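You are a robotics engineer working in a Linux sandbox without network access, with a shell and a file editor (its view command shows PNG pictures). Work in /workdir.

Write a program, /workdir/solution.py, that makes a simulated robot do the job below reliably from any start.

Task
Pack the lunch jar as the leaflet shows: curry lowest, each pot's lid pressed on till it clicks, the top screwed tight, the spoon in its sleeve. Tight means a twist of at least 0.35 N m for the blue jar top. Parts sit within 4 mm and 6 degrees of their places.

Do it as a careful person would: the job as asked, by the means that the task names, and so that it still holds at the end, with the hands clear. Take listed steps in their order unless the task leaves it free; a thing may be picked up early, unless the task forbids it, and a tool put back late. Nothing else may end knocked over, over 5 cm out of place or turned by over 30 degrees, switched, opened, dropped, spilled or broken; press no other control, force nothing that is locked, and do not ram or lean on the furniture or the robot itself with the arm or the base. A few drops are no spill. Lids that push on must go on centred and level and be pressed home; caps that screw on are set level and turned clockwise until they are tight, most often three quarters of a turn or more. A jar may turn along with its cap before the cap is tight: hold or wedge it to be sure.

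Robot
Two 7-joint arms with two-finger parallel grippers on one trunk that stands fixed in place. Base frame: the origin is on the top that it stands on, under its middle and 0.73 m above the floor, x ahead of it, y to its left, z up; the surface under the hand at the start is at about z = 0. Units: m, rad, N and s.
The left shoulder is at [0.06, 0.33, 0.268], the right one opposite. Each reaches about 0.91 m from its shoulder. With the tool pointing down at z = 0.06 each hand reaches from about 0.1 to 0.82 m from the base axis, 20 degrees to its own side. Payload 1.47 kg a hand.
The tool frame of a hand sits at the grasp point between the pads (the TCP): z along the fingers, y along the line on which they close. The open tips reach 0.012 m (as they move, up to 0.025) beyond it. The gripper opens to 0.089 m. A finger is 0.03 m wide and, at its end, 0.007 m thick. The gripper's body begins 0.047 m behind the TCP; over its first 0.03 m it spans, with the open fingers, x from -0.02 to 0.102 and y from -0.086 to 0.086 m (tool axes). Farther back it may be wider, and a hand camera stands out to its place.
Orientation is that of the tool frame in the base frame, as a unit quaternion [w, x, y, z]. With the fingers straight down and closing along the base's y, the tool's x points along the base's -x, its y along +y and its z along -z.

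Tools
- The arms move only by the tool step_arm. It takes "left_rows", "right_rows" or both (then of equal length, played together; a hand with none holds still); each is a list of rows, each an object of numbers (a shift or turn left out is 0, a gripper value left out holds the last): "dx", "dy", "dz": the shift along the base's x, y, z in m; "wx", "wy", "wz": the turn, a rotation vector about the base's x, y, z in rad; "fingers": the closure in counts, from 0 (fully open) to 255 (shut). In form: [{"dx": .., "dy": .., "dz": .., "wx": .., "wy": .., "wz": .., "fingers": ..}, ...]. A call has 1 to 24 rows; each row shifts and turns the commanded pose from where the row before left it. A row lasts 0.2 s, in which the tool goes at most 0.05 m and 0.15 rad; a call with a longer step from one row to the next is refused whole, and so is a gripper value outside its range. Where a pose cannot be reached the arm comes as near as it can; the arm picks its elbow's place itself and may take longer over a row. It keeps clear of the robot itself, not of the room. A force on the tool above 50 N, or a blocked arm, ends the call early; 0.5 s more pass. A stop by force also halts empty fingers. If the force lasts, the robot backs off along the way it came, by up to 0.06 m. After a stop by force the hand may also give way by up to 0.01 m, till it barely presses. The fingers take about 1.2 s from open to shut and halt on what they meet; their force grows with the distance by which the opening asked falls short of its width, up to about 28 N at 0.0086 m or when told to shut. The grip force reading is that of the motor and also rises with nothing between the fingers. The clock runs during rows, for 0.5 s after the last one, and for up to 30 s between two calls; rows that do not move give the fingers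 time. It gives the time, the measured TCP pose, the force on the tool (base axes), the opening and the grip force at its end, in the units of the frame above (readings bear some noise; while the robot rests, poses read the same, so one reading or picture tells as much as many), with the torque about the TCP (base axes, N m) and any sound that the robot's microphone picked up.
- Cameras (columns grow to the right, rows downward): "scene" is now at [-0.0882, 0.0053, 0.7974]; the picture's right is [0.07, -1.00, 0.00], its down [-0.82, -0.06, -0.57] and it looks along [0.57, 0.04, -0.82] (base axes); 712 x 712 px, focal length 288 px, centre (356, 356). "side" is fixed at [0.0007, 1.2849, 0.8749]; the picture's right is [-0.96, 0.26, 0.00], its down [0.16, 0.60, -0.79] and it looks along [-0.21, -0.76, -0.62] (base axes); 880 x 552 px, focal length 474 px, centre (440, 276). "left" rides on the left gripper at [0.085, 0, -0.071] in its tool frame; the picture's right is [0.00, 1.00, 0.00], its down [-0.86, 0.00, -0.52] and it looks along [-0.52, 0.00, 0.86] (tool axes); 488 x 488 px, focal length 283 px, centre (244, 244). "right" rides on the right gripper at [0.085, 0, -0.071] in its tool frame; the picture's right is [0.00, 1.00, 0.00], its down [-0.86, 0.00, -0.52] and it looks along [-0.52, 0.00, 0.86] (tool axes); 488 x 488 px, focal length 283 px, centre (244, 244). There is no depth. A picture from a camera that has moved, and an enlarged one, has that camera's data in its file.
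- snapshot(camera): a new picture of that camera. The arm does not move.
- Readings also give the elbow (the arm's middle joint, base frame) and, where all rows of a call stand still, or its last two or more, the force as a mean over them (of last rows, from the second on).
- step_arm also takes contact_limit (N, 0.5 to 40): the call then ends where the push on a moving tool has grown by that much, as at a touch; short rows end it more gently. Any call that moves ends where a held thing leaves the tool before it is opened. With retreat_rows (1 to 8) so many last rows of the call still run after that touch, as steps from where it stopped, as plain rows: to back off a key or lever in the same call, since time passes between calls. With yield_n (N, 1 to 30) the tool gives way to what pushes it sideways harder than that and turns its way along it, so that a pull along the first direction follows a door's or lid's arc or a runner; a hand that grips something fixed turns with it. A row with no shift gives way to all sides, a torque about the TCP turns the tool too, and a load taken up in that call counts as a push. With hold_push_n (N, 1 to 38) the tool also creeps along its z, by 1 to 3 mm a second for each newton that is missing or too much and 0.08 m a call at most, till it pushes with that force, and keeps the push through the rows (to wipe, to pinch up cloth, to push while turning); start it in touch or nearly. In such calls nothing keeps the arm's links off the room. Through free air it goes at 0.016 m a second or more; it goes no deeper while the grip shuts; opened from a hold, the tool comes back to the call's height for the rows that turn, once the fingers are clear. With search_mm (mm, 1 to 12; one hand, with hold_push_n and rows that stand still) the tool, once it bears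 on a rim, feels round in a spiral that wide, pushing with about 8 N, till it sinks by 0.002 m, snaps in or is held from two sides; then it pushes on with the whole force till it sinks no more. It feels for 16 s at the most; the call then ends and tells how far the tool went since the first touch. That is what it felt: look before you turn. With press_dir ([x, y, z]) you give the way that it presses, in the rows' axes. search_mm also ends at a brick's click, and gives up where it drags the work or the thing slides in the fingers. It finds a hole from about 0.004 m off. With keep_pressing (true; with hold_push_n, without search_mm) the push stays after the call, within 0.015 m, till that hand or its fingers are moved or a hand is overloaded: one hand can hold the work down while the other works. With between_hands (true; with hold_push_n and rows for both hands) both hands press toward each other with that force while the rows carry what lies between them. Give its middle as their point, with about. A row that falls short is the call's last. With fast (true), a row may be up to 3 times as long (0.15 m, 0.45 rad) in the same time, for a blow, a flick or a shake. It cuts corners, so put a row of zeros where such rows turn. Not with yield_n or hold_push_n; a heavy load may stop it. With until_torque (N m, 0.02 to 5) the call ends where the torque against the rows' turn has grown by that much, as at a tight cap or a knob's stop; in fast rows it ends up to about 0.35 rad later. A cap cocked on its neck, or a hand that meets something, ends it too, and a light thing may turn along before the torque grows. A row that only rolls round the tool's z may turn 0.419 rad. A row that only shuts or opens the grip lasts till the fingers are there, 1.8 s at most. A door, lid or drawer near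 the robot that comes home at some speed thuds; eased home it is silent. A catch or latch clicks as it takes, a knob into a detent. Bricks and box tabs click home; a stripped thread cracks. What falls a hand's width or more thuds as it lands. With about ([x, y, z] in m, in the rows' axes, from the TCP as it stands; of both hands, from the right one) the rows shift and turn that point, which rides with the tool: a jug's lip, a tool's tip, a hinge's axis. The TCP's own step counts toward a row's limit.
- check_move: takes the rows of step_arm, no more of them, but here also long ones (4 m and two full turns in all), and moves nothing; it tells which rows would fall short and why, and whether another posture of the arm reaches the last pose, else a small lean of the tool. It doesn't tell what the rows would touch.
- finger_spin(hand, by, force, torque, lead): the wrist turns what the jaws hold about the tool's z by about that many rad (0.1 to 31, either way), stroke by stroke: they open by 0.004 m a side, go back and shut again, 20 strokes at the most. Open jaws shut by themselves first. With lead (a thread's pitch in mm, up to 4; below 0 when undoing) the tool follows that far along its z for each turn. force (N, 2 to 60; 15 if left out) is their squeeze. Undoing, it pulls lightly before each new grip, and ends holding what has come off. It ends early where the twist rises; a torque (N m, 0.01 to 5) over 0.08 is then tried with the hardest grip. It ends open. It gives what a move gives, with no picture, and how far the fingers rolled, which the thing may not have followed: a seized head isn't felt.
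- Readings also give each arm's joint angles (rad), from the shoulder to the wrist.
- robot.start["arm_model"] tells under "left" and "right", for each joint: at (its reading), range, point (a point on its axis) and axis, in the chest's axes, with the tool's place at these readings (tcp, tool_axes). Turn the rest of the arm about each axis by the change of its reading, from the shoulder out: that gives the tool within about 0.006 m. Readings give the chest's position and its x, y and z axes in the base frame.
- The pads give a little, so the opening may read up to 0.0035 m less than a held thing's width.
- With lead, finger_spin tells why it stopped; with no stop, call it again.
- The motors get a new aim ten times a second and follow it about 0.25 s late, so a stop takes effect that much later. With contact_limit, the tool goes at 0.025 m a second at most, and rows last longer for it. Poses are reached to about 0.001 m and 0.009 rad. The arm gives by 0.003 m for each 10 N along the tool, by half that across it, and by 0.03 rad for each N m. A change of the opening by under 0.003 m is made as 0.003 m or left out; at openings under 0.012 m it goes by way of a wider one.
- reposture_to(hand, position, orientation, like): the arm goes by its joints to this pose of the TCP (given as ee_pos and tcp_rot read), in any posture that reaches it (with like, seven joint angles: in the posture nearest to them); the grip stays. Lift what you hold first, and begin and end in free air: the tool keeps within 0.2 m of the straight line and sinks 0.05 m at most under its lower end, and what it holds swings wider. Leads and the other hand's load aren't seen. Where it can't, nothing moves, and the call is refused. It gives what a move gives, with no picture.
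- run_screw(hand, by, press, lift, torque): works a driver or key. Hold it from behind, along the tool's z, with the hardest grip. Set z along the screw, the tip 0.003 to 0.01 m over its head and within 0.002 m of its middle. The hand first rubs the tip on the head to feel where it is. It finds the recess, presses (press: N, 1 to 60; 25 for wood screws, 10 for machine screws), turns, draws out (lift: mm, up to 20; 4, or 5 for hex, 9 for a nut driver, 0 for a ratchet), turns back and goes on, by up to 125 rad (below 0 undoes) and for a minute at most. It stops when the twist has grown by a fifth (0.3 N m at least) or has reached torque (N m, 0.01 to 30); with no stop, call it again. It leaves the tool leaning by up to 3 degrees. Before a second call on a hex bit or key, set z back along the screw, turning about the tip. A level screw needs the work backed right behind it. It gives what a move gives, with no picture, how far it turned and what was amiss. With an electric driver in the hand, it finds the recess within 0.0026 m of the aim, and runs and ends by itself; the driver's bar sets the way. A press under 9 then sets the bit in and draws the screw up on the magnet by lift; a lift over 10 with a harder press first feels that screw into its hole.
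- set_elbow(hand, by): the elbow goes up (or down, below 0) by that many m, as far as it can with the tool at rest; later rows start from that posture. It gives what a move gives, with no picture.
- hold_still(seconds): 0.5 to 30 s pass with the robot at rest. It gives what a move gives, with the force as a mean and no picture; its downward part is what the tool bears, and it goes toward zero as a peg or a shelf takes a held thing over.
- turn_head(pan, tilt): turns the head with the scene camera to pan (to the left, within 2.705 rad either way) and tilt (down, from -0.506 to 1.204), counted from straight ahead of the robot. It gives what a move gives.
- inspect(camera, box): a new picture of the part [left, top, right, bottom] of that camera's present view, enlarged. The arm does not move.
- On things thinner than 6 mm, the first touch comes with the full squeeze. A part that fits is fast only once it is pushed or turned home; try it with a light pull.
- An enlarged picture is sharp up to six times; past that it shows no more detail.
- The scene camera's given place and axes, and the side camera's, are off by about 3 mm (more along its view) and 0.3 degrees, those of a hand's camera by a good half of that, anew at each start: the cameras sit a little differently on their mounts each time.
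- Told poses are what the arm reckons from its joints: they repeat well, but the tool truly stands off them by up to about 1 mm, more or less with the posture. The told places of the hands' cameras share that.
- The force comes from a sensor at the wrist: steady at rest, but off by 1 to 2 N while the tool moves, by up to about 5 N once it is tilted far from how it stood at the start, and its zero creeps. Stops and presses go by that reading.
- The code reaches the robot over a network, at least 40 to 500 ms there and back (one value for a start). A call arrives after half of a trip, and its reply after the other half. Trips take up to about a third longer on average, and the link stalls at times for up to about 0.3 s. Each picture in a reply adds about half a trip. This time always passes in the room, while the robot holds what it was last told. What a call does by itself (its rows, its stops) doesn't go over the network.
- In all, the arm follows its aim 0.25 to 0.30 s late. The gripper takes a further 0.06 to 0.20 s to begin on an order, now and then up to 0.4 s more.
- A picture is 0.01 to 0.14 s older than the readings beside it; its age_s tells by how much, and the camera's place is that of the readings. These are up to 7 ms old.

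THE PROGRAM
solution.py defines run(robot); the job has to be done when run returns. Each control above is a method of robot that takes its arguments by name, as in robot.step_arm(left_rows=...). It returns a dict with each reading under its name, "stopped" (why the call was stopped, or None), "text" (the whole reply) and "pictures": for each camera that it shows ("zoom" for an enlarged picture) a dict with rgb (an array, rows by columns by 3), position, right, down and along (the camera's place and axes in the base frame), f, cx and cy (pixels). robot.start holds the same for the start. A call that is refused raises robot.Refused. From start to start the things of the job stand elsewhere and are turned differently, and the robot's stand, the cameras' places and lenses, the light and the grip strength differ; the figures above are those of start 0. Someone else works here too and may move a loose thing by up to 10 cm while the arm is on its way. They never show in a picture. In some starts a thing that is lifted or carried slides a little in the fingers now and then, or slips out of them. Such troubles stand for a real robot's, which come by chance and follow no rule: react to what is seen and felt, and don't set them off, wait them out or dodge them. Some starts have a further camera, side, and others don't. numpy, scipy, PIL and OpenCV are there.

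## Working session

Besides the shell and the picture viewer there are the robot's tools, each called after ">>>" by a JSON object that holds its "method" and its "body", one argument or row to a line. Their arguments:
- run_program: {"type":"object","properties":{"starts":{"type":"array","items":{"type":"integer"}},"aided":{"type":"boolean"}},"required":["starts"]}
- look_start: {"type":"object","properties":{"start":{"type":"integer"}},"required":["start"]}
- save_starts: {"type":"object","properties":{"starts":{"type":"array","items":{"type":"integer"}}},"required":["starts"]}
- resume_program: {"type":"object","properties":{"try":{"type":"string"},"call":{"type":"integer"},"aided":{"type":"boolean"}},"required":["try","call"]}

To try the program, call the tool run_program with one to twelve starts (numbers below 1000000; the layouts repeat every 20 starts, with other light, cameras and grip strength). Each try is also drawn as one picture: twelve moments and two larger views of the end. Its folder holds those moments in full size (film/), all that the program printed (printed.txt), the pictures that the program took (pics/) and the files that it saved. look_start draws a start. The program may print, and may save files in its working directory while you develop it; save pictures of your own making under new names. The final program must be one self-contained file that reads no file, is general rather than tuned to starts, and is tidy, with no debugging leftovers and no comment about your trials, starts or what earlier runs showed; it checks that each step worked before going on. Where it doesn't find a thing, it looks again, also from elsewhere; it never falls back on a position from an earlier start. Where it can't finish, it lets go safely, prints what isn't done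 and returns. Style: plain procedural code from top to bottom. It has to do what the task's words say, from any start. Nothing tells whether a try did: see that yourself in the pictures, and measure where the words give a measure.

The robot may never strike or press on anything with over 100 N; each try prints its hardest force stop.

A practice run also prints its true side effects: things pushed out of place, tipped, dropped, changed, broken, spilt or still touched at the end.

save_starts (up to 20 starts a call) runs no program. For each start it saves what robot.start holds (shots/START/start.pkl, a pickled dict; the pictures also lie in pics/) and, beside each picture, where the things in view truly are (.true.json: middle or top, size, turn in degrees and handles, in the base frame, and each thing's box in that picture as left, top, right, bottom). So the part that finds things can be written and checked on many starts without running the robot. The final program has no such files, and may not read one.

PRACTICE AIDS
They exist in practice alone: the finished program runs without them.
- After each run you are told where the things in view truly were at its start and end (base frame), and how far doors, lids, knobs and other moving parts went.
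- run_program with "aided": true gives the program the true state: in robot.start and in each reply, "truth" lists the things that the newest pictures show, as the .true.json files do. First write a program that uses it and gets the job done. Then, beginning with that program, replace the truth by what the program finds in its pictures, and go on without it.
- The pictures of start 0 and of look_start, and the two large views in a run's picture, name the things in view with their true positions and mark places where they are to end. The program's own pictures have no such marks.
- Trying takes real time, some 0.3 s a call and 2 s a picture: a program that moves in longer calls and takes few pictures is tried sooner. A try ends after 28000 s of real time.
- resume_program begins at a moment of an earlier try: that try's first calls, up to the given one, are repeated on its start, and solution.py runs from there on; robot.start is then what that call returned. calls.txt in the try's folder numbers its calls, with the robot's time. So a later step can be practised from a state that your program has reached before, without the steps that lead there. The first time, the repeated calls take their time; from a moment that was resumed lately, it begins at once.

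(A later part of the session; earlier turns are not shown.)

>>> {"method": "run_program", "body": {
  "starts": [100,101,102,103,104,105,106,107,108,111,112,113],
  "aided": true
}}

```text
start 100: the program ran to its end; ended at 75 s after 61 calls; force stops 0; side effects: none; picture: runs/015_start100/film.png
truly, at the start (base frame, m): lunch jar middle [0.265, -0.007, 0.064], turned -90.0 degrees; yellow curry pot middle [0.235, 0.125, 0.032], turned -90.0 degrees; green rice pot middle [0.355, 0.134, 0.03], turned 89.0 degrees; red relish pot middle [0.235, -0.145, 0.025], turned -90.0 degrees; lunch spoon middle [0.365, -0.264, 0.076], turned -90.0 degrees; yellow pot lid middle [0.235, 0.25, 0.019], turned -90.0 degrees; green pot lid middle [0.371, 0.268, 0.019], turned 39.0 degrees; red pot lid middle [0.235, -0.268, 0.019], turned -90.0 degrees; blue jar top middle [0.379, -0.156, 0.039], turned 175.0 degrees; hand mill leaflet middle [0.577, -0.22, 0.133], turned -90.0 degrees; beech board middle [0.3, 0.0, 0.021], turned -90.0 degrees; lunch jar leaflet middle [0.567, 0.284, 0.133], turned -92.0 degrees
truly, at the end (base frame, m): lunch jar middle [0.265, -0.007, 0.064], turned -90.0 degrees; yellow curry pot middle [0.235, 0.125, 0.032], turned -90.0 degrees; green rice pot middle [0.355, 0.134, 0.03], turned 89.0 degrees; red relish pot middle [0.235, -0.145, 0.025], turned -90.0 degrees; lunch spoon middle [0.365, -0.264, 0.076], turned -90.0 degrees; yellow pot lid middle [0.235, 0.25, 0.019], turned -90.0 degrees; green pot lid middle [0.371, 0.268, 0.019], turned 39.0 degrees; red pot lid middle [0.235, -0.268, 0.019], turned -90.0 degrees; blue jar top middle [0.379, -0.156, 0.039], turned 175.0 degrees
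left 2.0 [0.012, -0.38, -0.007, 1.545, -0.005, 1.976, -1.567]
right 4.1 [0.017, -0.384, -0.01, 1.545, -0.007, 1.974, -1.56]
['beech board', 'blue jar top', 'green pot lid', 'green rice pot', 'hand mill leaflet', 'lunch jar', 'lunch jar leaflet', 'lunch spoon', 'red pot lid', 'red relish pot', 'yellow curry pot', 'yellow pot lid']
jar 10.1 [-0.0002 -0.0005  0.0001] [ 0.01 -0.   -0.    0.   -0.   -0.    0.  ]
jar 13.4 [ 0.0001 -0.     -0.0001] [-0.03  0.    0.02 -0.    0.01  0.   -0.01]
jar 16.7 [ 0.0001  0.0002 -0.0002] [-0.09 -0.    0.09  0.    0.03 -0.   -0.02]
red relish pot left 0.0 20.9 [0.0931, 0.2462, 0.5519] every row is in reach
lunch spoon left 0.0 25.9 [0.1701, 0.1149, 0.442] every row is in reach
red pot lid left 0.0 30.4 [0.1361, 0.1468, 0.4899] every row is in reach
jar 41.1 [ 0.0001 -0.0001 -0.0005] [ 0.01  0.   -0.   -0.   -0.01  0.01  0.  ]
jar 44.4 [ 0.      0.0003 -0.0004] [-0.07  0.    0.06  0.    0.02 -0.   -0.01]
jar 47.7 [0.0003 0.0002 0.    ] [-0.09 -0.    0.08  0.    0.02 -0.   -0.02]
yellow curry pot right 1.2 51.1 [0.0891, -0.2619, 0.5571] every row is in reach
green rice pot right 0.0 55.1 [0.1349, -0.2229, 0.536] every row is in reach
yellow pot lid right 0.0 59.4 [0.1328, -0.1629, 0.5028] every row is in reach
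green pot lid right 0.0 64.5 [0.1771, -0.11, 0.4311] every row is in reach
blue jar top right 0.0 70.7 [0.015, -0.3539, 0.5611] every row is in reach

start 101: the program ran to its end; ended at 81 s after 57 calls; force stops 0; side effects: none; picture: runs/015_start101/film.png
truly, at the start (base frame, m): lunch jar middle [0.339, -0.062, 0.064], turned -165.0 degrees; yellow curry pot middle [0.235, 0.075, 0.032], turned -90.0 degrees; green rice pot middle [0.415, 0.067, 0.03], turned 93.0 degrees; red relish pot middle [0.235, -0.195, 0.025], turned -90.0 degrees; lunch spoon middle [0.365, -0.314, 0.076], turned -90.0 degrees; yellow pot lid middle [0.245, 0.252, 0.019], turned 58.0 degrees; green pot lid middle [0.414, 0.243, 0.019], turned -91.0 degrees; red pot lid middle [0.267, -0.351, 0.019], turned 6.0 degrees; blue jar top middle [0.391, -0.198, 0.039], turned -84.0 degrees; lunch jar leaflet middle [0.577, 0.17, 0.133], turned -90.0 degrees; beech board middle [0.3, -0.05, 0.021], turned -90.0 degrees; hand mill leaflet middle [0.577, -0.27, 0.133], turned -90.0 degrees
truly, at the end (base frame, m): lunch jar middle [0.339, -0.062, 0.064], turned -165.0 degrees; yellow curry pot middle [0.235, 0.075, 0.032], turned -90.0 degrees; green rice pot middle [0.415, 0.067, 0.03], turned 93.0 degrees; red relish pot middle [0.235, -0.195, 0.025], turned -90.0 degrees; lunch spoon middle [0.365, -0.314, 0.076], turned -90.0 degrees; yellow pot lid middle [0.245, 0.252, 0.019], turned 58.0 degrees; green pot lid middle [0.414, 0.243, 0.019], turned -91.0 degrees; red pot lid middle [0.267, -0.351, 0.019], turned 6.0 degrees; blue jar top middle [0.391, -0.198, 0.039], turned -84.0 degrees
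left 1.9 [0.017, -0.38, -0.016, 1.545, 0.0, 1.976, -1.564]
right 4.1 [0.019, -0.377, -0.01, 1.539, -0.007, 1.979, -1.562]
['beech board', 'blue jar top', 'green pot lid', 'green rice pot', 'hand mill leaflet', 'lunch jar', 'lunch jar leaflet', 'lunch spoon', 'red pot lid', 'red relish pot', 'yellow curry pot', 'yellow pot lid']
jar 11.2 [-0.0007 -0.0002 -0.0002] [-0.16  0.    0.16 -0.   -0.01  0.    0.01]
jar 15.0 [ 0.      0.0003 -0.0003] [-0.14  0.    0.14  0.   -0.01 -0.    0.  ]
jar 18.6 [-0.0002  0.0004  0.0002] [-0.12 -0.    0.12  0.   -0.01 -0.    0.01]
red relish pot left 0.0 22.0 [0.1049, 0.2039, 0.5338] every row is in reach
red pot lid reposture_to was refused: it found no way there; nothing moved
blue jar top left 0.1 27.5 [0.167, 0.163, 0.49] every row is in reach
jar 38.0 [-0.0004  0.0004 -0.0004] [-0.02  0.    0.02 -0.    0.01  0.   -0.01]
jar 41.7 [-0.0002 -0.0002  0.0001] [-0.02 -0.    0.02  0.    0.01  0.   -0.01]
jar 45.3 [ 0.0003 -0.0001 -0.0004] [-0.03  0.    0.02 -0.    0.01 -0.   -0.01]
yellow curry pot right 0.0 49.2 [0.068, -0.3028, 0.5639] every row is in reach
green rice pot right 0.3 54.0 [0.138, -0.2442, 0.5421] every row is in reach
lunch spoon right 0.1 61.2 [-0.0539, -0.3311, 0.5431] every row is in reach
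yellow pot lid right 0.0 67.4 [0.1373, -0.16, 0.5001] every row is in reach
green pot lid right 1.3 74.5 [0.1911, -0.119, 0.432] every row is in reach

start 102: the program ran to its end; ended at 84 s after 61 calls; force stops 0; side effects: none; picture: runs/015_start102/film.png
truly, at the start (base frame, m): lunch jar middle [0.315, 0.043, 0.064], turned -90.0 degrees; yellow curry pot middle [0.285, 0.175, 0.032], turned -90.0 degrees; green rice pot middle [0.442, 0.078, 0.03], turned -24.0 degrees; red relish pot middle [0.285, -0.095, 0.025], turned -90.0 degrees; lunch spoon middle [0.415, -0.214, 0.076], turned -90.0 degrees; yellow pot lid middle [0.23, 0.286, 0.019], turned -170.0 degrees; green pot lid middle [0.457, 0.282, 0.019], turned 90.0 degrees; red pot lid middle [0.207, -0.223, 0.016], turned -79.0 degrees; blue jar top middle [0.439, -0.121, 0.039], turned -171.0 degrees; lunch jar leaflet middle [0.629, 0.314, 0.133], turned -90.0 degrees; beech board middle [0.35, 0.05, 0.021], turned -90.0 degrees; hand mill leaflet middle [0.627, -0.17, 0.133], turned -90.0 degrees
truly, at the end (base frame, m): lunch jar middle [0.315, 0.043, 0.064], turned -90.0 degrees; yellow curry pot middle [0.285, 0.175, 0.032], turned -90.0 degrees; green rice pot middle [0.442, 0.078, 0.03], turned -24.0 degrees; red relish pot middle [0.285, -0.095, 0.025], turned -90.0 degrees; lunch spoon middle [0.415, -0.214, 0.076], turned -90.0 degrees; yellow pot lid middle [0.23, 0.286, 0.019], turned -170.0 degrees; green pot lid middle [0.457, 0.282, 0.019], turned 90.0 degrees; red pot lid middle [0.207, -0.223, 0.016], turned -79.0 degrees; blue jar top middle [0.439, -0.121, 0.039], turned -171.0 degrees
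left 2.2 [0.017, -0.379, -0.01, 1.541, -0.007, 1.979, -1.567]
right 4.2 [0.019, -0.379, -0.014, 1.539, -0.002, 1.981, -1.564]
['beech board', 'blue jar top', 'green pot lid', 'green rice pot', 'hand mill leaflet', 'lunch jar', 'lunch jar leaflet', 'lunch spoon', 'red pot lid', 'red relish pot', 'yellow curry pot', 'yellow pot lid']
jar 10.6 [-0.0005 -0.0005 -0.0001] [-0.01  0.    0.01 -0.    0.    0.    0.  ]
jar 14.1 [-0.0003 -0.0002 -0.0002] [-0.01 -0.    0.    0.    0.   -0.    0.  ]
jar 17.6 [-0.0004  0.      0.0001] [-0.07 -0.    0.06  0.    0.02 -0.   -0.02]
red relish pot left 0.0 22.2 [0.0921, 0.2718, 0.5579] every row is in reach
lunch spoon left 0.0 27.6 [0.1801, 0.1411, 0.4639] every row is in reach
green pot lid left 0.5 32.5 [0.0471, 0.3319, 0.565] every row is in reach
red pot lid left 0.0 39.0 [0.1159, 0.1889, 0.5239] every row is in reach
jar 49.5 [-0.0004 -0.0003 -0.0003] [-0.13 -0.    0.13  0.    0.   -0.   -0.  ]
jar 53.1 [-0.0001  0.     -0.0001] [-0.19  0.    0.18 -0.    0.    0.    0.  ]
jar 56.6 [-0.0002  0.0005 -0.0003] [-0.24 -0.    0.24 -0.    0.   -0.   -0.  ]
yellow curry pot right 1.2 60.3 [0.1151, -0.2098, 0.535] every row is in reach
green rice pot right 1.1 65.2 [0.155, -0.2289, 0.5321] every row is in reach
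yellow pot lid right 0.1 71.1 [0.1361, -0.132, 0.477] every row is in reach
blue jar top right 0.0 79.0 [0.0771, -0.32, 0.5651] every row is in reach

start 103: the program ran to its end; ended at 88 s after 61 calls; force stops 0; side effects: none; picture: runs/015_start103/film.png
truly, at the start (base frame, m): lunch jar middle [0.313, 0.042, 0.064], turned -90.0 degrees; yellow curry pot middle [0.283, 0.174, 0.032], turned -90.0 degrees; green rice pot middle [0.448, 0.077, 0.03], turned -123.0 degrees; red relish pot middle [0.283, -0.096, 0.025], turned -90.0 degrees; lunch spoon middle [0.413, -0.215, 0.076], turned -90.0 degrees; yellow pot lid middle [0.266, 0.316, 0.019], turned -124.0 degrees; green pot lid middle [0.443, 0.361, 0.019], turned -137.0 degrees; red pot lid middle [0.236, -0.262, 0.019], turned -139.0 degrees; blue jar top middle [0.413, -0.096, 0.039], turned -90.0 degrees; lunch jar leaflet middle [0.627, 0.27, 0.133], turned -90.0 degrees; beech board middle [0.348, 0.049, 0.021], turned -90.0 degrees; hand mill leaflet middle [0.627, -0.17, 0.133], turned -90.0 degrees
truly, at the end (base frame, m): lunch jar middle [0.313, 0.042, 0.064], turned -90.0 degrees; yellow curry pot middle [0.283, 0.174, 0.032], turned -90.0 degrees; green rice pot middle [0.448, 0.077, 0.03], turned -123.0 degrees; red relish pot middle [0.283, -0.096, 0.025], turned -90.0 degrees; lunch spoon middle [0.413, -0.215, 0.076], turned -90.0 degrees; yellow pot lid middle [0.266, 0.316, 0.019], turned -124.0 degrees; green pot lid middle [0.443, 0.361, 0.019], turned -137.0 degrees; red pot lid middle [0.236, -0.262, 0.019], turned -139.0 degrees; blue jar top middle [0.413, -0.096, 0.039], turned -90.0 degrees
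left 2.2 [0.012, -0.382, -0.005, 1.546, -0.005, 1.976, -1.564]
right 4.1 [0.019, -0.377, -0.014, 1.539, -0.003, 1.983, -1.567]
['beech board', 'blue jar top', 'green pot lid', 'green rice pot', 'hand mill leaflet', 'lunch jar', 'lunch jar leaflet', 'lunch spoon', 'red pot lid', 'red relish pot', 'yellow curry pot', 'yellow pot lid']
jar 10.4 [-0.0001 -0.0005  0.0003] [-0.01 -0.    0.01  0.    0.   -0.   -0.  ]
jar 13.6 [-0.0002 -0.0004  0.0002] [-0.03  0.    0.03 -0.    0.01  0.   -0.  ]
jar 16.9 [ 0.0001  0.0001 -0.0002] [-0.07 -0.    0.06  0.    0.02 -0.   -0.02]
red relish pot left 0.0 21.2 [0.0921, 0.2719, 0.558] every row is in reach
lunch spoon left 0.0 26.1 [0.1801, 0.1419, 0.4651] every row is in reach
green pot lid left 0.1 31.4 [0.0299, 0.3291, 0.5639] every row is in reach
red pot lid left 0.1 40.7 [0.1322, 0.152, 0.4949] every row is in reach
jar 53.6 [ 0.0008 -0.0007  0.0008] [-0.09 -0.    0.09  0.    0.01  0.   -0.  ]
jar 56.9 [ 0.0003 -0.0003  0.0004] [-0.16 -0.    0.16  0.    0.01  0.   -0.01]
jar 61.0 [ 0.0006 -0.0003 -0.0001] [-0.23 -0.    0.22  0.    0.01 -0.   -0.01]
yellow curry pot right 1.2 64.5 [0.1142, -0.2112, 0.5349] every row is in reach
green rice pot right 2.0 68.6 [0.1572, -0.227, 0.53] every row is in reach
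yellow pot lid right 0.0 75.1 [0.1488, -0.0919, 0.422] every row is in reach
blue jar top right 0.0 81.8 [0.0689, -0.325, 0.5659] every row is in reach

start 104: the program ran to its end; ended at 90 s after 61 calls; force stops 0; side effects: none; picture: runs/015_start104/film.png
truly, at the start (base frame, m): lunch jar middle [0.265, 0.043, 0.064], turned -90.0 degrees; yellow curry pot middle [0.235, 0.175, 0.032], turned -90.0 degrees; green rice pot middle [0.398, 0.194, 0.03], turned -52.0 degrees; red relish pot middle [0.235, -0.095, 0.025], turned -90.0 degrees; lunch spoon middle [0.365, -0.214, 0.076], turned -90.0 degrees; yellow pot lid middle [0.228, 0.311, 0.019], turned 86.0 degrees; green pot lid middle [0.345, 0.334, 0.019], turned 12.0 degrees; red pot lid middle [0.24, -0.253, 0.019], turned -141.0 degrees; blue jar top middle [0.365, -0.095, 0.039], turned -90.0 degrees; lunch jar leaflet middle [0.577, 0.27, 0.133], turned -90.0 degrees; hand mill leaflet middle [0.577, -0.17, 0.133], turned -90.0 degrees; beech board middle [0.3, 0.05, 0.021], turned -90.0 degrees
truly, at the end (base frame, m): lunch jar middle [0.265, 0.043, 0.064], turned -90.0 degrees; yellow curry pot middle [0.235, 0.175, 0.032], turned -90.0 degrees; green rice pot middle [0.398, 0.194, 0.03], turned -52.0 degrees; red relish pot middle [0.235, -0.095, 0.025], turned -90.0 degrees; lunch spoon middle [0.365, -0.214, 0.076], turned -90.0 degrees; yellow pot lid middle [0.228, 0.311, 0.019], turned 86.0 degrees; green pot lid middle [0.345, 0.334, 0.019], turned 12.0 degrees; red pot lid middle [0.24, -0.253, 0.019], turned -141.0 degrees; blue jar top middle [0.365, -0.095, 0.039], turned -90.0 degrees
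left 2.5 [0.012, -0.384, -0.005, 1.545, -0.005, 1.974, -1.566]
right 4.5 [0.021, -0.38, -0.016, 1.543, -0.003, 1.979, -1.562]
['beech board', 'blue jar top', 'green pot lid', 'green rice pot', 'hand mill leaflet', 'lunch jar', 'lunch jar leaflet', 'lunch spoon', 'red pot lid', 'red relish pot', 'yellow curry pot', 'yellow pot lid']
jar 11.4 [ 0.0002  0.     -0.0001] [-0.01  0.    0.01  0.    0.   -0.    0.  ]
jar 15.2 [0.0001 0.     0.0001] [-0.03  0.    0.03 -0.    0.01  0.   -0.01]
jar 19.0 [0.0001 0.0001 0.0002] [-0.05 -0.    0.05  0.    0.02  0.   -0.01]
red relish pot left 0.0 23.6 [0.0771, 0.288, 0.5621] every row is in reach
lunch spoon left 0.0 29.4 [0.1571, 0.156, 0.489] every row is in reach
green pot lid left 0.3 35.2 [-0.0771, 0.328, 0.5331] every row is in reach
red pot lid left 1.0 42.7 [0.1351, 0.1599, 0.5001] every row is in reach
jar 54.4 [-0.0003 -0.0002  0.0001] [-0.01  0.    0.01 -0.   -0.    0.    0.  ]
jar 58.1 [-0.0007  0.     -0.0001] [-0.04 -0.    0.04  0.    0.01 -0.   -0.  ]
jar 61.8 [ 0.0001 -0.0002  0.    ] [-0.08  0.    0.08 -0.    0.01  0.   -0.01]
yellow curry pot right 1.2 65.7 [0.1, -0.221, 0.5419] every row is in reach
green rice pot right 0.0 70.8 [0.1679, -0.164, 0.4901] every row is in reach
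yellow pot lid right 0.0 76.1 [0.1369, -0.104, 0.446] every row is in reach
blue jar top right 0.0 83.0 [0.0401, -0.3501, 0.5641] every row is in reach

start 105: the program ran to its end; ended at 79 s after 61 calls; force stops 0; side effects: none; picture: runs/015_start105/film.png
truly, at the start (base frame, m): lunch jar middle [0.315, -0.057, 0.064], turned -90.0 degrees; yellow curry pot middle [0.285, 0.075, 0.032], turned -90.0 degrees; green rice pot middle [0.448, -0.055, 0.03], turned -158.0 degrees; red relish pot middle [0.285, -0.195, 0.025], turned -90.0 degrees; lunch spoon middle [0.415, -0.314, 0.076], turned -90.0 degrees; yellow pot lid middle [0.319, 0.247, 0.019], turned -19.0 degrees; green pot lid middle [0.444, 0.274, 0.019], turned 91.0 degrees; red pot lid middle [0.306, -0.352, 0.019], turned -147.0 degrees; blue jar top middle [0.415, -0.195, 0.039], turned -90.0 degrees; beech board middle [0.35, -0.05, 0.021], turned -90.0 degrees; hand mill leaflet middle [0.627, -0.27, 0.133], turned -90.0 degrees; lunch jar leaflet middle [0.627, 0.214, 0.133], turned -92.0 degrees
truly, at the end (base frame, m): lunch jar middle [0.315, -0.057, 0.064], turned -90.0 degrees; yellow curry pot middle [0.285, 0.075, 0.032], turned -90.0 degrees; green rice pot middle [0.448, -0.055, 0.03], turned -158.0 degrees; red relish pot middle [0.285, -0.195, 0.025], turned -90.0 degrees; lunch spoon middle [0.415, -0.314, 0.076], turned -90.0 degrees; yellow pot lid middle [0.319, 0.247, 0.019], turned -19.0 degrees; green pot lid middle [0.444, 0.274, 0.019], turned 91.0 degrees; red pot lid middle [0.306, -0.352, 0.019], turned -147.0 degrees; blue jar top middle [0.415, -0.195, 0.039], turned -90.0 degrees
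left 1.9 [0.009, -0.377, -0.005, 1.539, -0.002, 1.981, -1.566]
right 4.1 [0.016, -0.379, -0.007, 1.541, -0.007, 1.981, -1.562]
['beech board', 'blue jar top', 'green pot lid', 'green rice pot', 'hand mill leaflet', 'lunch jar', 'lunch jar leaflet', 'lunch spoon', 'red pot lid', 'red relish pot', 'yellow curry pot', 'yellow pot lid']
jar 10.0 [-0.0004 -0.0003 -0.0006] [-0.09  0.    0.09  0.    0.    0.    0.  ]
jar 13.3 [-0.0001 -0.0002 -0.0004] [-0.15  0.    0.15 -0.    0.01  0.   -0.01]
jar 16.6 [-0.0004 -0.0001 -0.0002] [-0.21  0.    0.21 -0.    0.01  0.   -0.  ]
red relish pot left 0.0 20.8 [0.1228, 0.1941, 0.5251] every row is in reach
green pot lid left 0.0 25.9 [0.0337, 0.335, 0.5651] every row is in reach
jar 34.8 [ 0.0002  0.0001 -0.0007] [-0.02  0.    0.01 -0.    0.01  0.   -0.01]
jar 38.1 [-0.0002  0.0002 -0.0003] [-0.02 -0.    0.02  0.    0.   -0.   -0.  ]
jar 41.4 [ 0.0001 -0.0002 -0.0007] [-0.04  0.    0.04 -0.    0.01  0.   -0.01]
yellow curry pot right 1.2 45.0 [0.084, -0.2871, 0.5617] every row is in reach
green rice pot right 1.8 49.1 [0.1088, -0.294, 0.559] every row is in reach
lunch spoon right 0.1 54.5 [-0.0011, -0.3321, 0.5589] every row is in reach
yellow pot lid right 0.0 59.8 [0.146, -0.144, 0.484] every row is in reach
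red pot lid right 1.2 66.5 [-0.1149, -0.281, 0.5041] every row is in reach
blue jar top right 0.0 73.6 [0.0289, -0.3411, 0.5639] every row is in reach

start 106: the program ran to its end; ended at 86 s after 61 calls; force stops 0; side effects: none; picture: runs/015_start106/film.png
truly, at the start (base frame, m): lunch jar middle [0.312, -0.067, 0.064], turned -91.0 degrees; yellow curry pot middle [0.283, 0.065, 0.032], turned -91.0 degrees; green rice pot middle [0.445, 0.105, 0.03], turned -15.0 degrees; red relish pot middle [0.28, -0.205, 0.025], turned -91.0 degrees; lunch spoon middle [0.409, -0.325, 0.076], turned -91.0 degrees; yellow pot lid middle [0.247, 0.183, 0.019], turned -158.0 degrees; green pot lid middle [0.413, 0.23, 0.019], turned 87.0 degrees; red pot lid middle [0.326, -0.369, 0.019], turned -173.0 degrees; blue jar top middle [0.453, -0.122, 0.039], turned -87.0 degrees; hand mill leaflet middle [0.627, -0.27, 0.133], turned -90.0 degrees; beech board middle [0.347, -0.06, 0.021], turned -91.0 degrees; lunch jar leaflet middle [0.627, 0.215, 0.133], turned -90.0 degrees
truly, at the end (base frame, m): lunch jar middle [0.312, -0.067, 0.064], turned -91.0 degrees; yellow curry pot middle [0.283, 0.065, 0.032], turned -91.0 degrees; green rice pot middle [0.445, 0.105, 0.03], turned -15.0 degrees; red relish pot middle [0.28, -0.205, 0.025], turned -91.0 degrees; lunch spoon middle [0.409, -0.325, 0.076], turned -91.0 degrees; yellow pot lid middle [0.247, 0.183, 0.019], turned -158.0 degrees; green pot lid middle [0.413, 0.23, 0.019], turned 87.0 degrees; red pot lid middle [0.326, -0.369, 0.019], turned -173.0 degrees; blue jar top middle [0.453, -0.122, 0.039], turned -87.0 degrees
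left 1.9 [0.01, -0.38, -0.007, 1.543, -0.002, 1.979, -1.562]
right 4.1 [0.016, -0.379, -0.01, 1.541, -0.002, 1.979, -1.571]
['beech board', 'blue jar top', 'green pot lid', 'green rice pot', 'hand mill leaflet', 'lunch jar', 'lunch jar leaflet', 'lunch spoon', 'red pot lid', 'red relish pot', 'yellow curry pot', 'yellow pot lid']
jar 10.7 [-0.0002 -0.0002 -0.0001] [-0.09 -0.    0.1  -0.   -0.    0.   -0.  ]
jar 14.1 [ 0.0002 -0.0001 -0.0001] [-0.14  0.    0.14 -0.    0.    0.   -0.  ]
jar 17.5 [ 0.0005  0.0001 -0.0001] [-0.18 -0.    0.18  0.    0.   -0.   -0.  ]
red relish pot left 0.0 21.8 [0.123, 0.1881, 0.5222] every row is in reach
blue jar top left 0.0 26.7 [0.1752, 0.1991, 0.5089] every row is in reach
jar 35.8 [-0.     -0.0004 -0.0001] [-0.01  0.    0.01 -0.   -0.    0.    0.  ]
jar 39.3 [ 0.0004 -0.0002 -0.0001] [-0.  0.  0. -0.  0.  0. -0.]
jar 42.7 [ 0.0003 -0.0001 -0.0003] [ 0.01 -0.   -0.01  0.   -0.   -0.    0.  ]
yellow curry pot right 1.2 46.4 [0.0799, -0.2949, 0.563] every row is in reach
green rice pot right 0.0 50.8 [0.1658, -0.2128, 0.5198] every row is in reach
lunch spoon right 0.1 57.3 [-0.0062, -0.3309, 0.5582] every row is in reach
yellow pot lid right 0.0 61.9 [0.1051, -0.2118, 0.5369] every row is in reach
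green pot lid right 0.0 68.0 [0.187, -0.131, 0.45] every row is in reach
red pot lid right 3.6 76.2 [-0.078, -0.2429, 0.5172] every row is in reach

start 107: the program ran to its end; ended at 111 s after 61 calls; force stops 0; side effects: none; picture: runs/015_start107/film.png
truly, at the start (base frame, m): lunch jar middle [0.315, -0.057, 0.064], turned -90.0 degrees; yellow curry pot middle [0.285, 0.075, 0.032], turned -90.0 degrees; green rice pot middle [0.441, 0.071, 0.03], turned -90.0 degrees; red relish pot middle [0.285, -0.195, 0.025], turned -90.0 degrees; lunch spoon middle [0.415, -0.314, 0.076], turned -90.0 degrees; yellow pot lid middle [0.278, 0.263, 0.019], turned -35.0 degrees; green pot lid middle [0.436, 0.261, 0.019], turned -164.0 degrees; red pot lid middle [0.294, -0.365, 0.019], turned 39.0 degrees; blue jar top middle [0.439, -0.216, 0.039], turned 70.0 degrees; lunch jar leaflet middle [0.606, 0.204, 0.133], turned -89.0 degrees; beech board middle [0.35, -0.05, 0.021], turned -90.0 degrees; hand mill leaflet middle [0.627, -0.27, 0.133], turned -90.0 degrees
truly, at the end (base frame, m): lunch jar middle [0.315, -0.057, 0.064], turned -90.0 degrees; yellow curry pot middle [0.285, 0.075, 0.032], turned -90.0 degrees; green rice pot middle [0.441, 0.071, 0.03], turned -90.0 degrees; red relish pot middle [0.285, -0.195, 0.025], turned -90.0 degrees; lunch spoon middle [0.415, -0.314, 0.076], turned -90.0 degrees; yellow pot lid middle [0.278, 0.263, 0.019], turned -35.0 degrees; green pot lid middle [0.436, 0.261, 0.019], turned -164.0 degrees; red pot lid middle [0.294, -0.365, 0.019], turned 39.0 degrees; blue jar top middle [0.439, -0.216, 0.039], turned 70.0 degrees
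left 2.0 [0.016, -0.38, -0.01, 1.543, -0.003, 1.977, -1.564]
right 4.4 [0.016, -0.377, -0.01, 1.539, -0.005, 1.981, -1.564]
['beech board', 'blue jar top', 'green pot lid', 'green rice pot', 'hand mill leaflet', 'lunch jar', 'lunch jar leaflet', 'lunch spoon', 'red pot lid', 'red relish pot', 'yellow curry pot', 'yellow pot lid']
jar 13.5 [0.0002 0.0009 0.0005] [-0.06 -0.    0.06 -0.    0.    0.   -0.  ]
jar 18.6 [0.0003 0.0002 0.0002] [-0.13 -0.    0.13  0.    0.01 -0.   -0.01]
jar 22.9 [ 0.0002  0.0003 -0.0002] [-0.19  0.    0.19 -0.    0.01  0.   -0.01]
green rice pot left 0.0 27.6 [0.099, 0.304, 0.5618] every row is in reach
red relish pot left 0.0 34.4 [0.121, 0.1931, 0.5251] every row is in reach
green pot lid left 0.1 42.4 [0.0289, 0.338, 0.5641] every row is in reach
jar 54.5 [-0.0002  0.0001 -0.0001] [-0.01  0.    0.02 -0.    0.    0.    0.  ]
jar 58.7 [-0.0006  0.0002 -0.0004] [-0.01 -0.    0.01  0.    0.01 -0.   -0.  ]
jar 62.9 [-0.0001  0.0001  0.0002] [-0.08 -0.    0.08 -0.    0.03 -0.   -0.02]
yellow curry pot right 1.2 67.4 [0.0841, -0.2859, 0.5611] every row is in reach
lunch spoon right 0.1 75.0 [-0.0, -0.3341, 0.5589] every row is in reach
yellow pot lid right 0.0 83.5 [0.135, -0.138, 0.4831] every row is in reach
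red pot lid right 1.5 93.8 [-0.1189, -0.2591, 0.496] every row is in reach
blue jar top right 0.0 103.7 [0.044, -0.3368, 0.565] every row is in reach

start 108: the program ran to its end; ended at 82 s after 61 calls; force stops 0; side effects: none; picture: runs/015_start108/film.png
truly, at the start (base frame, m): lunch jar middle [0.315, -0.007, 0.064], turned -90.0 degrees; yellow curry pot middle [0.285, 0.125, 0.032], turned -90.0 degrees; green rice pot middle [0.451, 0.082, 0.03], turned -156.0 degrees; red relish pot middle [0.289, -0.168, 0.025], turned 164.0 degrees; lunch spoon middle [0.415, -0.264, 0.076], turned -90.0 degrees; yellow pot lid middle [0.278, 0.265, 0.019], turned -100.0 degrees; green pot lid middle [0.457, 0.286, 0.019], turned 162.0 degrees; red pot lid middle [0.26, -0.293, 0.019], turned -81.0 degrees; blue jar top middle [0.45, -0.064, 0.039], turned 93.0 degrees; beech board middle [0.35, 0.0, 0.021], turned -90.0 degrees; hand mill leaflet middle [0.627, -0.22, 0.133], turned -90.0 degrees; lunch jar leaflet middle [0.627, 0.22, 0.133], turned -90.0 degrees
truly, at the end (base frame, m): lunch jar middle [0.315, -0.007, 0.064], turned -90.0 degrees; yellow curry pot middle [0.285, 0.125, 0.032], turned -90.0 degrees; green rice pot middle [0.451, 0.082, 0.03], turned -156.0 degrees; red relish pot middle [0.289, -0.168, 0.025], turned 164.0 degrees; lunch spoon middle [0.415, -0.264, 0.076], turned -90.0 degrees; yellow pot lid middle [0.278, 0.265, 0.019], turned -100.0 degrees; green pot lid middle [0.457, 0.286, 0.019], turned 162.0 degrees; red pot lid middle [0.26, -0.293, 0.019], turned -81.0 degrees; blue jar top middle [0.45, -0.064, 0.039], turned 93.0 degrees
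left 2.0 [0.016, -0.38, -0.009, 1.543, -0.007, 1.977, -1.56]
right 3.9 [0.014, -0.38, -0.009, 1.543, -0.005, 1.977, -1.567]
['beech board', 'blue jar top', 'green pot lid', 'green rice pot', 'hand mill leaflet', 'lunch jar', 'lunch jar leaflet', 'lunch spoon', 'red pot lid', 'red relish pot', 'yellow curry pot', 'yellow pot lid']
jar 10.0 [-0.0001 -0.0005  0.0001] [-0.03  0.    0.03 -0.    0.    0.   -0.  ]
jar 13.3 [ 0.0001  0.0002 -0.0001] [-0.04 -0.    0.03  0.    0.01  0.   -0.01]
jar 16.6 [-0.0004 -0.      0.0002] [-0.05 -0.    0.05  0.    0.01 -0.   -0.01]
green rice pot left 0.0 20.4 [0.102, 0.304, 0.5622] every row is in reach
red relish pot left 0.0 25.1 [0.1149, 0.215, 0.5369] every row is in reach
green pot lid left 0.6 32.3 [0.0513, 0.3701, 0.5628] every row is in reach
red pot lid left 0.0 40.3 [0.1332, 0.114, 0.4599] every row is in reach
blue jar top left 0.0 45.4 [0.154, 0.2351, 0.534] every row is in reach
jar 54.3 [-0.0005 -0.0005 -0.0003] [-0.03 -0.01  0.03  0.01  0.   -0.   -0.  ]
jar 57.6 [ 0.      0.0004 -0.0005] [-0.03  0.    0.03 -0.    0.    0.   -0.  ]
jar 60.9 [ 0.0005 -0.     -0.0003] [-0.04 -0.    0.04  0.    0.01 -0.   -0.01]
yellow curry pot right 1.2 64.4 [0.102, -0.2491, 0.5511] every row is in reach
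lunch spoon right 0.1 70.1 [0.007, -0.34, 0.5613] every row is in reach
yellow pot lid right 0.0 75.3 [0.1338, -0.136, 0.482] every row is in reach

start 111: the program ran to its end; ended at 77 s after 57 calls; force stops 0; side effects: none; picture: runs/015_start111/film.png
truly, at the start (base frame, m): lunch jar middle [0.338, 0.064, 0.064], turned 8.0 degrees; yellow curry pot middle [0.289, 0.185, 0.032], turned -90.0 degrees; green rice pot middle [0.419, 0.184, 0.03], turned -90.0 degrees; red relish pot middle [0.287, -0.085, 0.025], turned -90.0 degrees; lunch spoon middle [0.416, -0.206, 0.076], turned -90.0 degrees; yellow pot lid middle [0.266, 0.341, 0.019], turned 140.0 degrees; green pot lid middle [0.404, 0.305, 0.019], turned 166.0 degrees; red pot lid middle [0.212, -0.213, 0.017], turned 23.0 degrees; blue jar top middle [0.417, -0.086, 0.039], turned -90.0 degrees; beech board middle [0.353, 0.059, 0.021], turned -90.0 degrees; hand mill leaflet middle [0.627, -0.17, 0.133], turned -90.0 degrees; lunch jar leaflet middle [0.625, 0.299, 0.133], turned -88.0 degrees
truly, at the end (base frame, m): lunch jar middle [0.338, 0.064, 0.064], turned 8.0 degrees; yellow curry pot middle [0.289, 0.185, 0.032], turned -90.0 degrees; green rice pot middle [0.419, 0.184, 0.03], turned -90.0 degrees; red relish pot middle [0.287, -0.085, 0.025], turned -90.0 degrees; lunch spoon middle [0.416, -0.206, 0.076], turned -90.0 degrees; yellow pot lid middle [0.266, 0.341, 0.019], turned 140.0 degrees; green pot lid middle [0.404, 0.305, 0.019], turned 166.0 degrees; red pot lid middle [0.212, -0.213, 0.017], turned 23.0 degrees; blue jar top middle [0.417, -0.086, 0.039], turned -90.0 degrees
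left 2.0 [0.012, -0.377, -0.009, 1.539, -0.002, 1.979, -1.567]
right 4.0 [0.012, -0.379, -0.012, 1.539, 0.0, 1.981, -1.564]
['beech board', 'blue jar top', 'green pot lid', 'green rice pot', 'hand mill leaflet', 'lunch jar', 'lunch jar leaflet', 'lunch spoon', 'red pot lid', 'red relish pot', 'yellow curry pot', 'yellow pot lid']
jar 10.0 [ 0.0002 -0.0002 -0.0004] [-0.01  0.    0.01 -0.    0.   -0.    0.  ]
jar 13.3 [ 0.     -0.0005 -0.0006] [-0.06  0.    0.06 -0.    0.02 -0.   -0.01]
jar 16.7 [0.0005 0.0002 0.0001] [-0.04 -0.    0.04  0.    0.01 -0.   -0.01]
red relish pot left 0.0 21.0 [0.0882, 0.2791, 0.56] every row is in reach
lunch spoon left 0.0 26.0 [0.177, 0.1469, 0.4709] every row is in reach
green pot lid left 0.0 30.9 [-0.0111, 0.3361, 0.5571] every row is in reach
red pot lid left 0.1 37.4 [0.1171, 0.198, 0.5289] every row is in reach
jar 49.8 [ 0.0009 -0.0004  0.0007] [-0.15  0.    0.15 -0.   -0.01  0.    0.  ]
jar 53.9 [-0.0005 -0.0003  0.0001] [-0.15  0.    0.15 -0.   -0.01  0.    0.  ]
jar 57.2 [-0.0002 -0.0005 -0.0004] [-0.15 -0.    0.15  0.01 -0.   -0.01 -0.  ]
yellow curry pot right 0.5 61.8 [0.121, -0.2009, 0.529] every row is in reach
green rice pot right 0.0 66.3 [0.1771, -0.1661, 0.4869] every row is in reach
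yellow pot lid reposture_to was refused: it found no way there; nothing moved
blue jar top right 0.0 71.6 [0.0758, -0.32, 0.565] every row is in reach

start 112: the program ran to its end; ended at 82 s after 53 calls; force stops 0; side effects: none; picture: runs/015_start112/film.png
truly, at the start (base frame, m): lunch jar middle [0.364, -0.011, 0.064], turned 179.0 degrees; yellow curry pot middle [0.235, 0.125, 0.032], turned -90.0 degrees; green rice pot middle [0.362, 0.163, 0.03], turned -13.0 degrees; red relish pot middle [0.235, -0.145, 0.025], turned -90.0 degrees; lunch spoon middle [0.365, -0.264, 0.076], turned -90.0 degrees; yellow pot lid middle [0.21, 0.308, 0.019], turned 48.0 degrees; green pot lid middle [0.369, 0.292, 0.019], turned 67.0 degrees; red pot lid middle [0.255, -0.315, 0.019], turned 75.0 degrees; blue jar top middle [0.367, -0.168, 0.039], turned -90.0 degrees; hand mill leaflet middle [0.577, -0.22, 0.133], turned -90.0 degrees; beech board middle [0.3, 0.0, 0.021], turned -90.0 degrees; lunch jar leaflet middle [0.564, 0.288, 0.133], turned -88.0 degrees
truly, at the end (base frame, m): lunch jar middle [0.364, -0.011, 0.064], turned 179.0 degrees; yellow curry pot middle [0.235, 0.125, 0.032], turned -90.0 degrees; green rice pot middle [0.362, 0.163, 0.03], turned -13.0 degrees; red relish pot middle [0.235, -0.145, 0.025], turned -90.0 degrees; lunch spoon middle [0.365, -0.264, 0.076], turned -90.0 degrees; yellow pot lid middle [0.21, 0.308, 0.019], turned 48.0 degrees; green pot lid middle [0.369, 0.292, 0.019], turned 67.0 degrees; red pot lid middle [0.255, -0.315, 0.019], turned 75.0 degrees; blue jar top middle [0.367, -0.168, 0.039], turned -90.0 degrees
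left 2.0 [0.019, -0.38, -0.014, 1.543, -0.003, 1.977, -1.566]
right 4.3 [0.007, -0.377, -0.007, 1.541, 0.002, 1.979, -1.569]
['beech board', 'blue jar top', 'green pot lid', 'green rice pot', 'hand mill leaflet', 'lunch jar', 'lunch jar leaflet', 'lunch spoon', 'red pot lid', 'red relish pot', 'yellow curry pot', 'yellow pot lid']
jar 12.2 [-0.0005  0.0002 -0.0001] [-0.08 -0.    0.08  0.    0.   -0.   -0.  ]
jar 16.4 [ 0.0003  0.0002 -0.0004] [-0.13  0.    0.13 -0.    0.    0.   -0.  ]
jar 20.6 [ 0.0003  0.0004 -0.0005] [-0.17 -0.    0.17  0.    0.   -0.   -0.01]
red relish pot left 0.0 24.4 [0.093, 0.2458, 0.5519] every row is in reach
lunch spoon left 0.0 31.2 [0.171, 0.1151, 0.4411] every row is in reach
red pot lid left 0.0 36.2 [0.145, 0.0962, 0.4308] every row is in reach
jar 48.4 [-0.0002  0.     -0.0008] [-0.07  0.    0.08 -0.    0.    0.01 -0.  ]
jar 52.4 [ 0.0001  0.     -0.0002] [-0.17 -0.    0.16 -0.    0.01  0.   -0.  ]
jar 56.5 [-0.0001  0.0002 -0.0004] [-0.03 -0.    0.03  0.    0.   -0.   -0.01]
yellow curry pot right 0.0 60.7 [0.0859, -0.2619, 0.5569] every row is in reach
green rice pot right 0.0 66.4 [0.1421, -0.197, 0.521] every row is in reach
yellow pot lid reposture_to was refused: it found no way there; nothing moved
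green pot lid reposture_to was refused: it found no way there; nothing moved
blue jar top right 0.8 75.3 [-0.0011, -0.3621, 0.558] every row is in reach

start 113: the program ran to its end; ended at 80 s after 57 calls; force stops 0; side effects: none; picture: runs/015_start113/film.png
truly, at the start (base frame, m): lunch jar middle [0.265, 0.043, 0.064], turned -90.0 degrees; yellow curry pot middle [0.235, 0.175, 0.032], turned -90.0 degrees; green rice pot middle [0.381, 0.116, 0.03], turned 86.0 degrees; red relish pot middle [0.235, -0.095, 0.025], turned -90.0 degrees; lunch spoon middle [0.365, -0.214, 0.076], turned -90.0 degrees; yellow pot lid middle [0.22, 0.279, 0.019], turned 87.0 degrees; green pot lid middle [0.338, 0.297, 0.019], turned 93.0 degrees; red pot lid middle [0.223, -0.231, 0.019], turned -68.0 degrees; blue jar top middle [0.365, -0.095, 0.039], turned -90.0 degrees; lunch jar leaflet middle [0.566, 0.277, 0.133], turned -87.0 degrees; hand mill leaflet middle [0.577, -0.17, 0.133], turned -90.0 degrees; beech board middle [0.3, 0.05, 0.021], turned -90.0 degrees
truly, at the end (base frame, m): lunch jar middle [0.265, 0.043, 0.064], turned -90.0 degrees; yellow curry pot middle [0.235, 0.175, 0.032], turned -90.0 degrees; green rice pot middle [0.381, 0.116, 0.03], turned 86.0 degrees; red relish pot middle [0.235, -0.095, 0.025], turned -90.0 degrees; lunch spoon middle [0.365, -0.214, 0.076], turned -90.0 degrees; yellow pot lid middle [0.22, 0.279, 0.019], turned 87.0 degrees; green pot lid middle [0.338, 0.297, 0.019], turned 93.0 degrees; red pot lid middle [0.223, -0.231, 0.019], turned -68.0 degrees; blue jar top middle [0.365, -0.095, 0.039], turned -90.0 degrees
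left 2.5 [0.012, -0.377, -0.007, 1.539, -0.005, 1.981, -1.566]
right 4.5 [0.012, -0.38, -0.01, 1.541, -0.002, 1.977, -1.564]
['beech board', 'blue jar top', 'green pot lid', 'green rice pot', 'hand mill leaflet', 'lunch jar', 'lunch jar leaflet', 'lunch spoon', 'red pot lid', 'red relish pot', 'yellow curry pot', 'yellow pot lid']
jar 11.2 [-0.0003 -0.0002 -0.0008] [-0.01  0.    0.01  0.   -0.    0.    0.  ]
jar 14.8 [0.0001 0.     0.    ] [-0.04  0.    0.04 -0.    0.02  0.   -0.02]
jar 18.5 [-0.0001  0.0002 -0.0005] [-0.05 -0.    0.04  0.    0.02 -0.   -0.02]
red relish pot left 0.0 23.0 [0.077, 0.287, 0.562] every row is in reach
lunch spoon left 0.0 28.6 [0.156, 0.158, 0.491] every row is in reach
red pot lid left 0.0 33.2 [0.1241, 0.1812, 0.518] every row is in reach
jar 44.4 [-0.0008  0.0005 -0.0005] [ 0.01  0.   -0.01 -0.   -0.    0.    0.  ]
jar 48.0 [ 0.0001  0.     -0.0003] [-0.14 -0.    0.13  0.    0.02 -0.   -0.02]
jar 51.7 [-0.0002  0.0002 -0.0004] [-0.04 -0.    0.04  0.    0.   -0.01 -0.  ]
yellow curry pot right 1.2 55.4 [0.1019, -0.2221, 0.542] every row is in reach
green rice pot right 0.0 60.5 [0.1358, -0.2251, 0.5361] every row is in reach
yellow pot lid right 0.0 66.2 [0.1301, -0.1379, 0.4851] every row is in reach
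green pot lid reposture_to was refused: it found no way there; nothing moved
blue jar top right 0.0 72.8 [0.036, -0.347, 0.5641] every row is in reach
```

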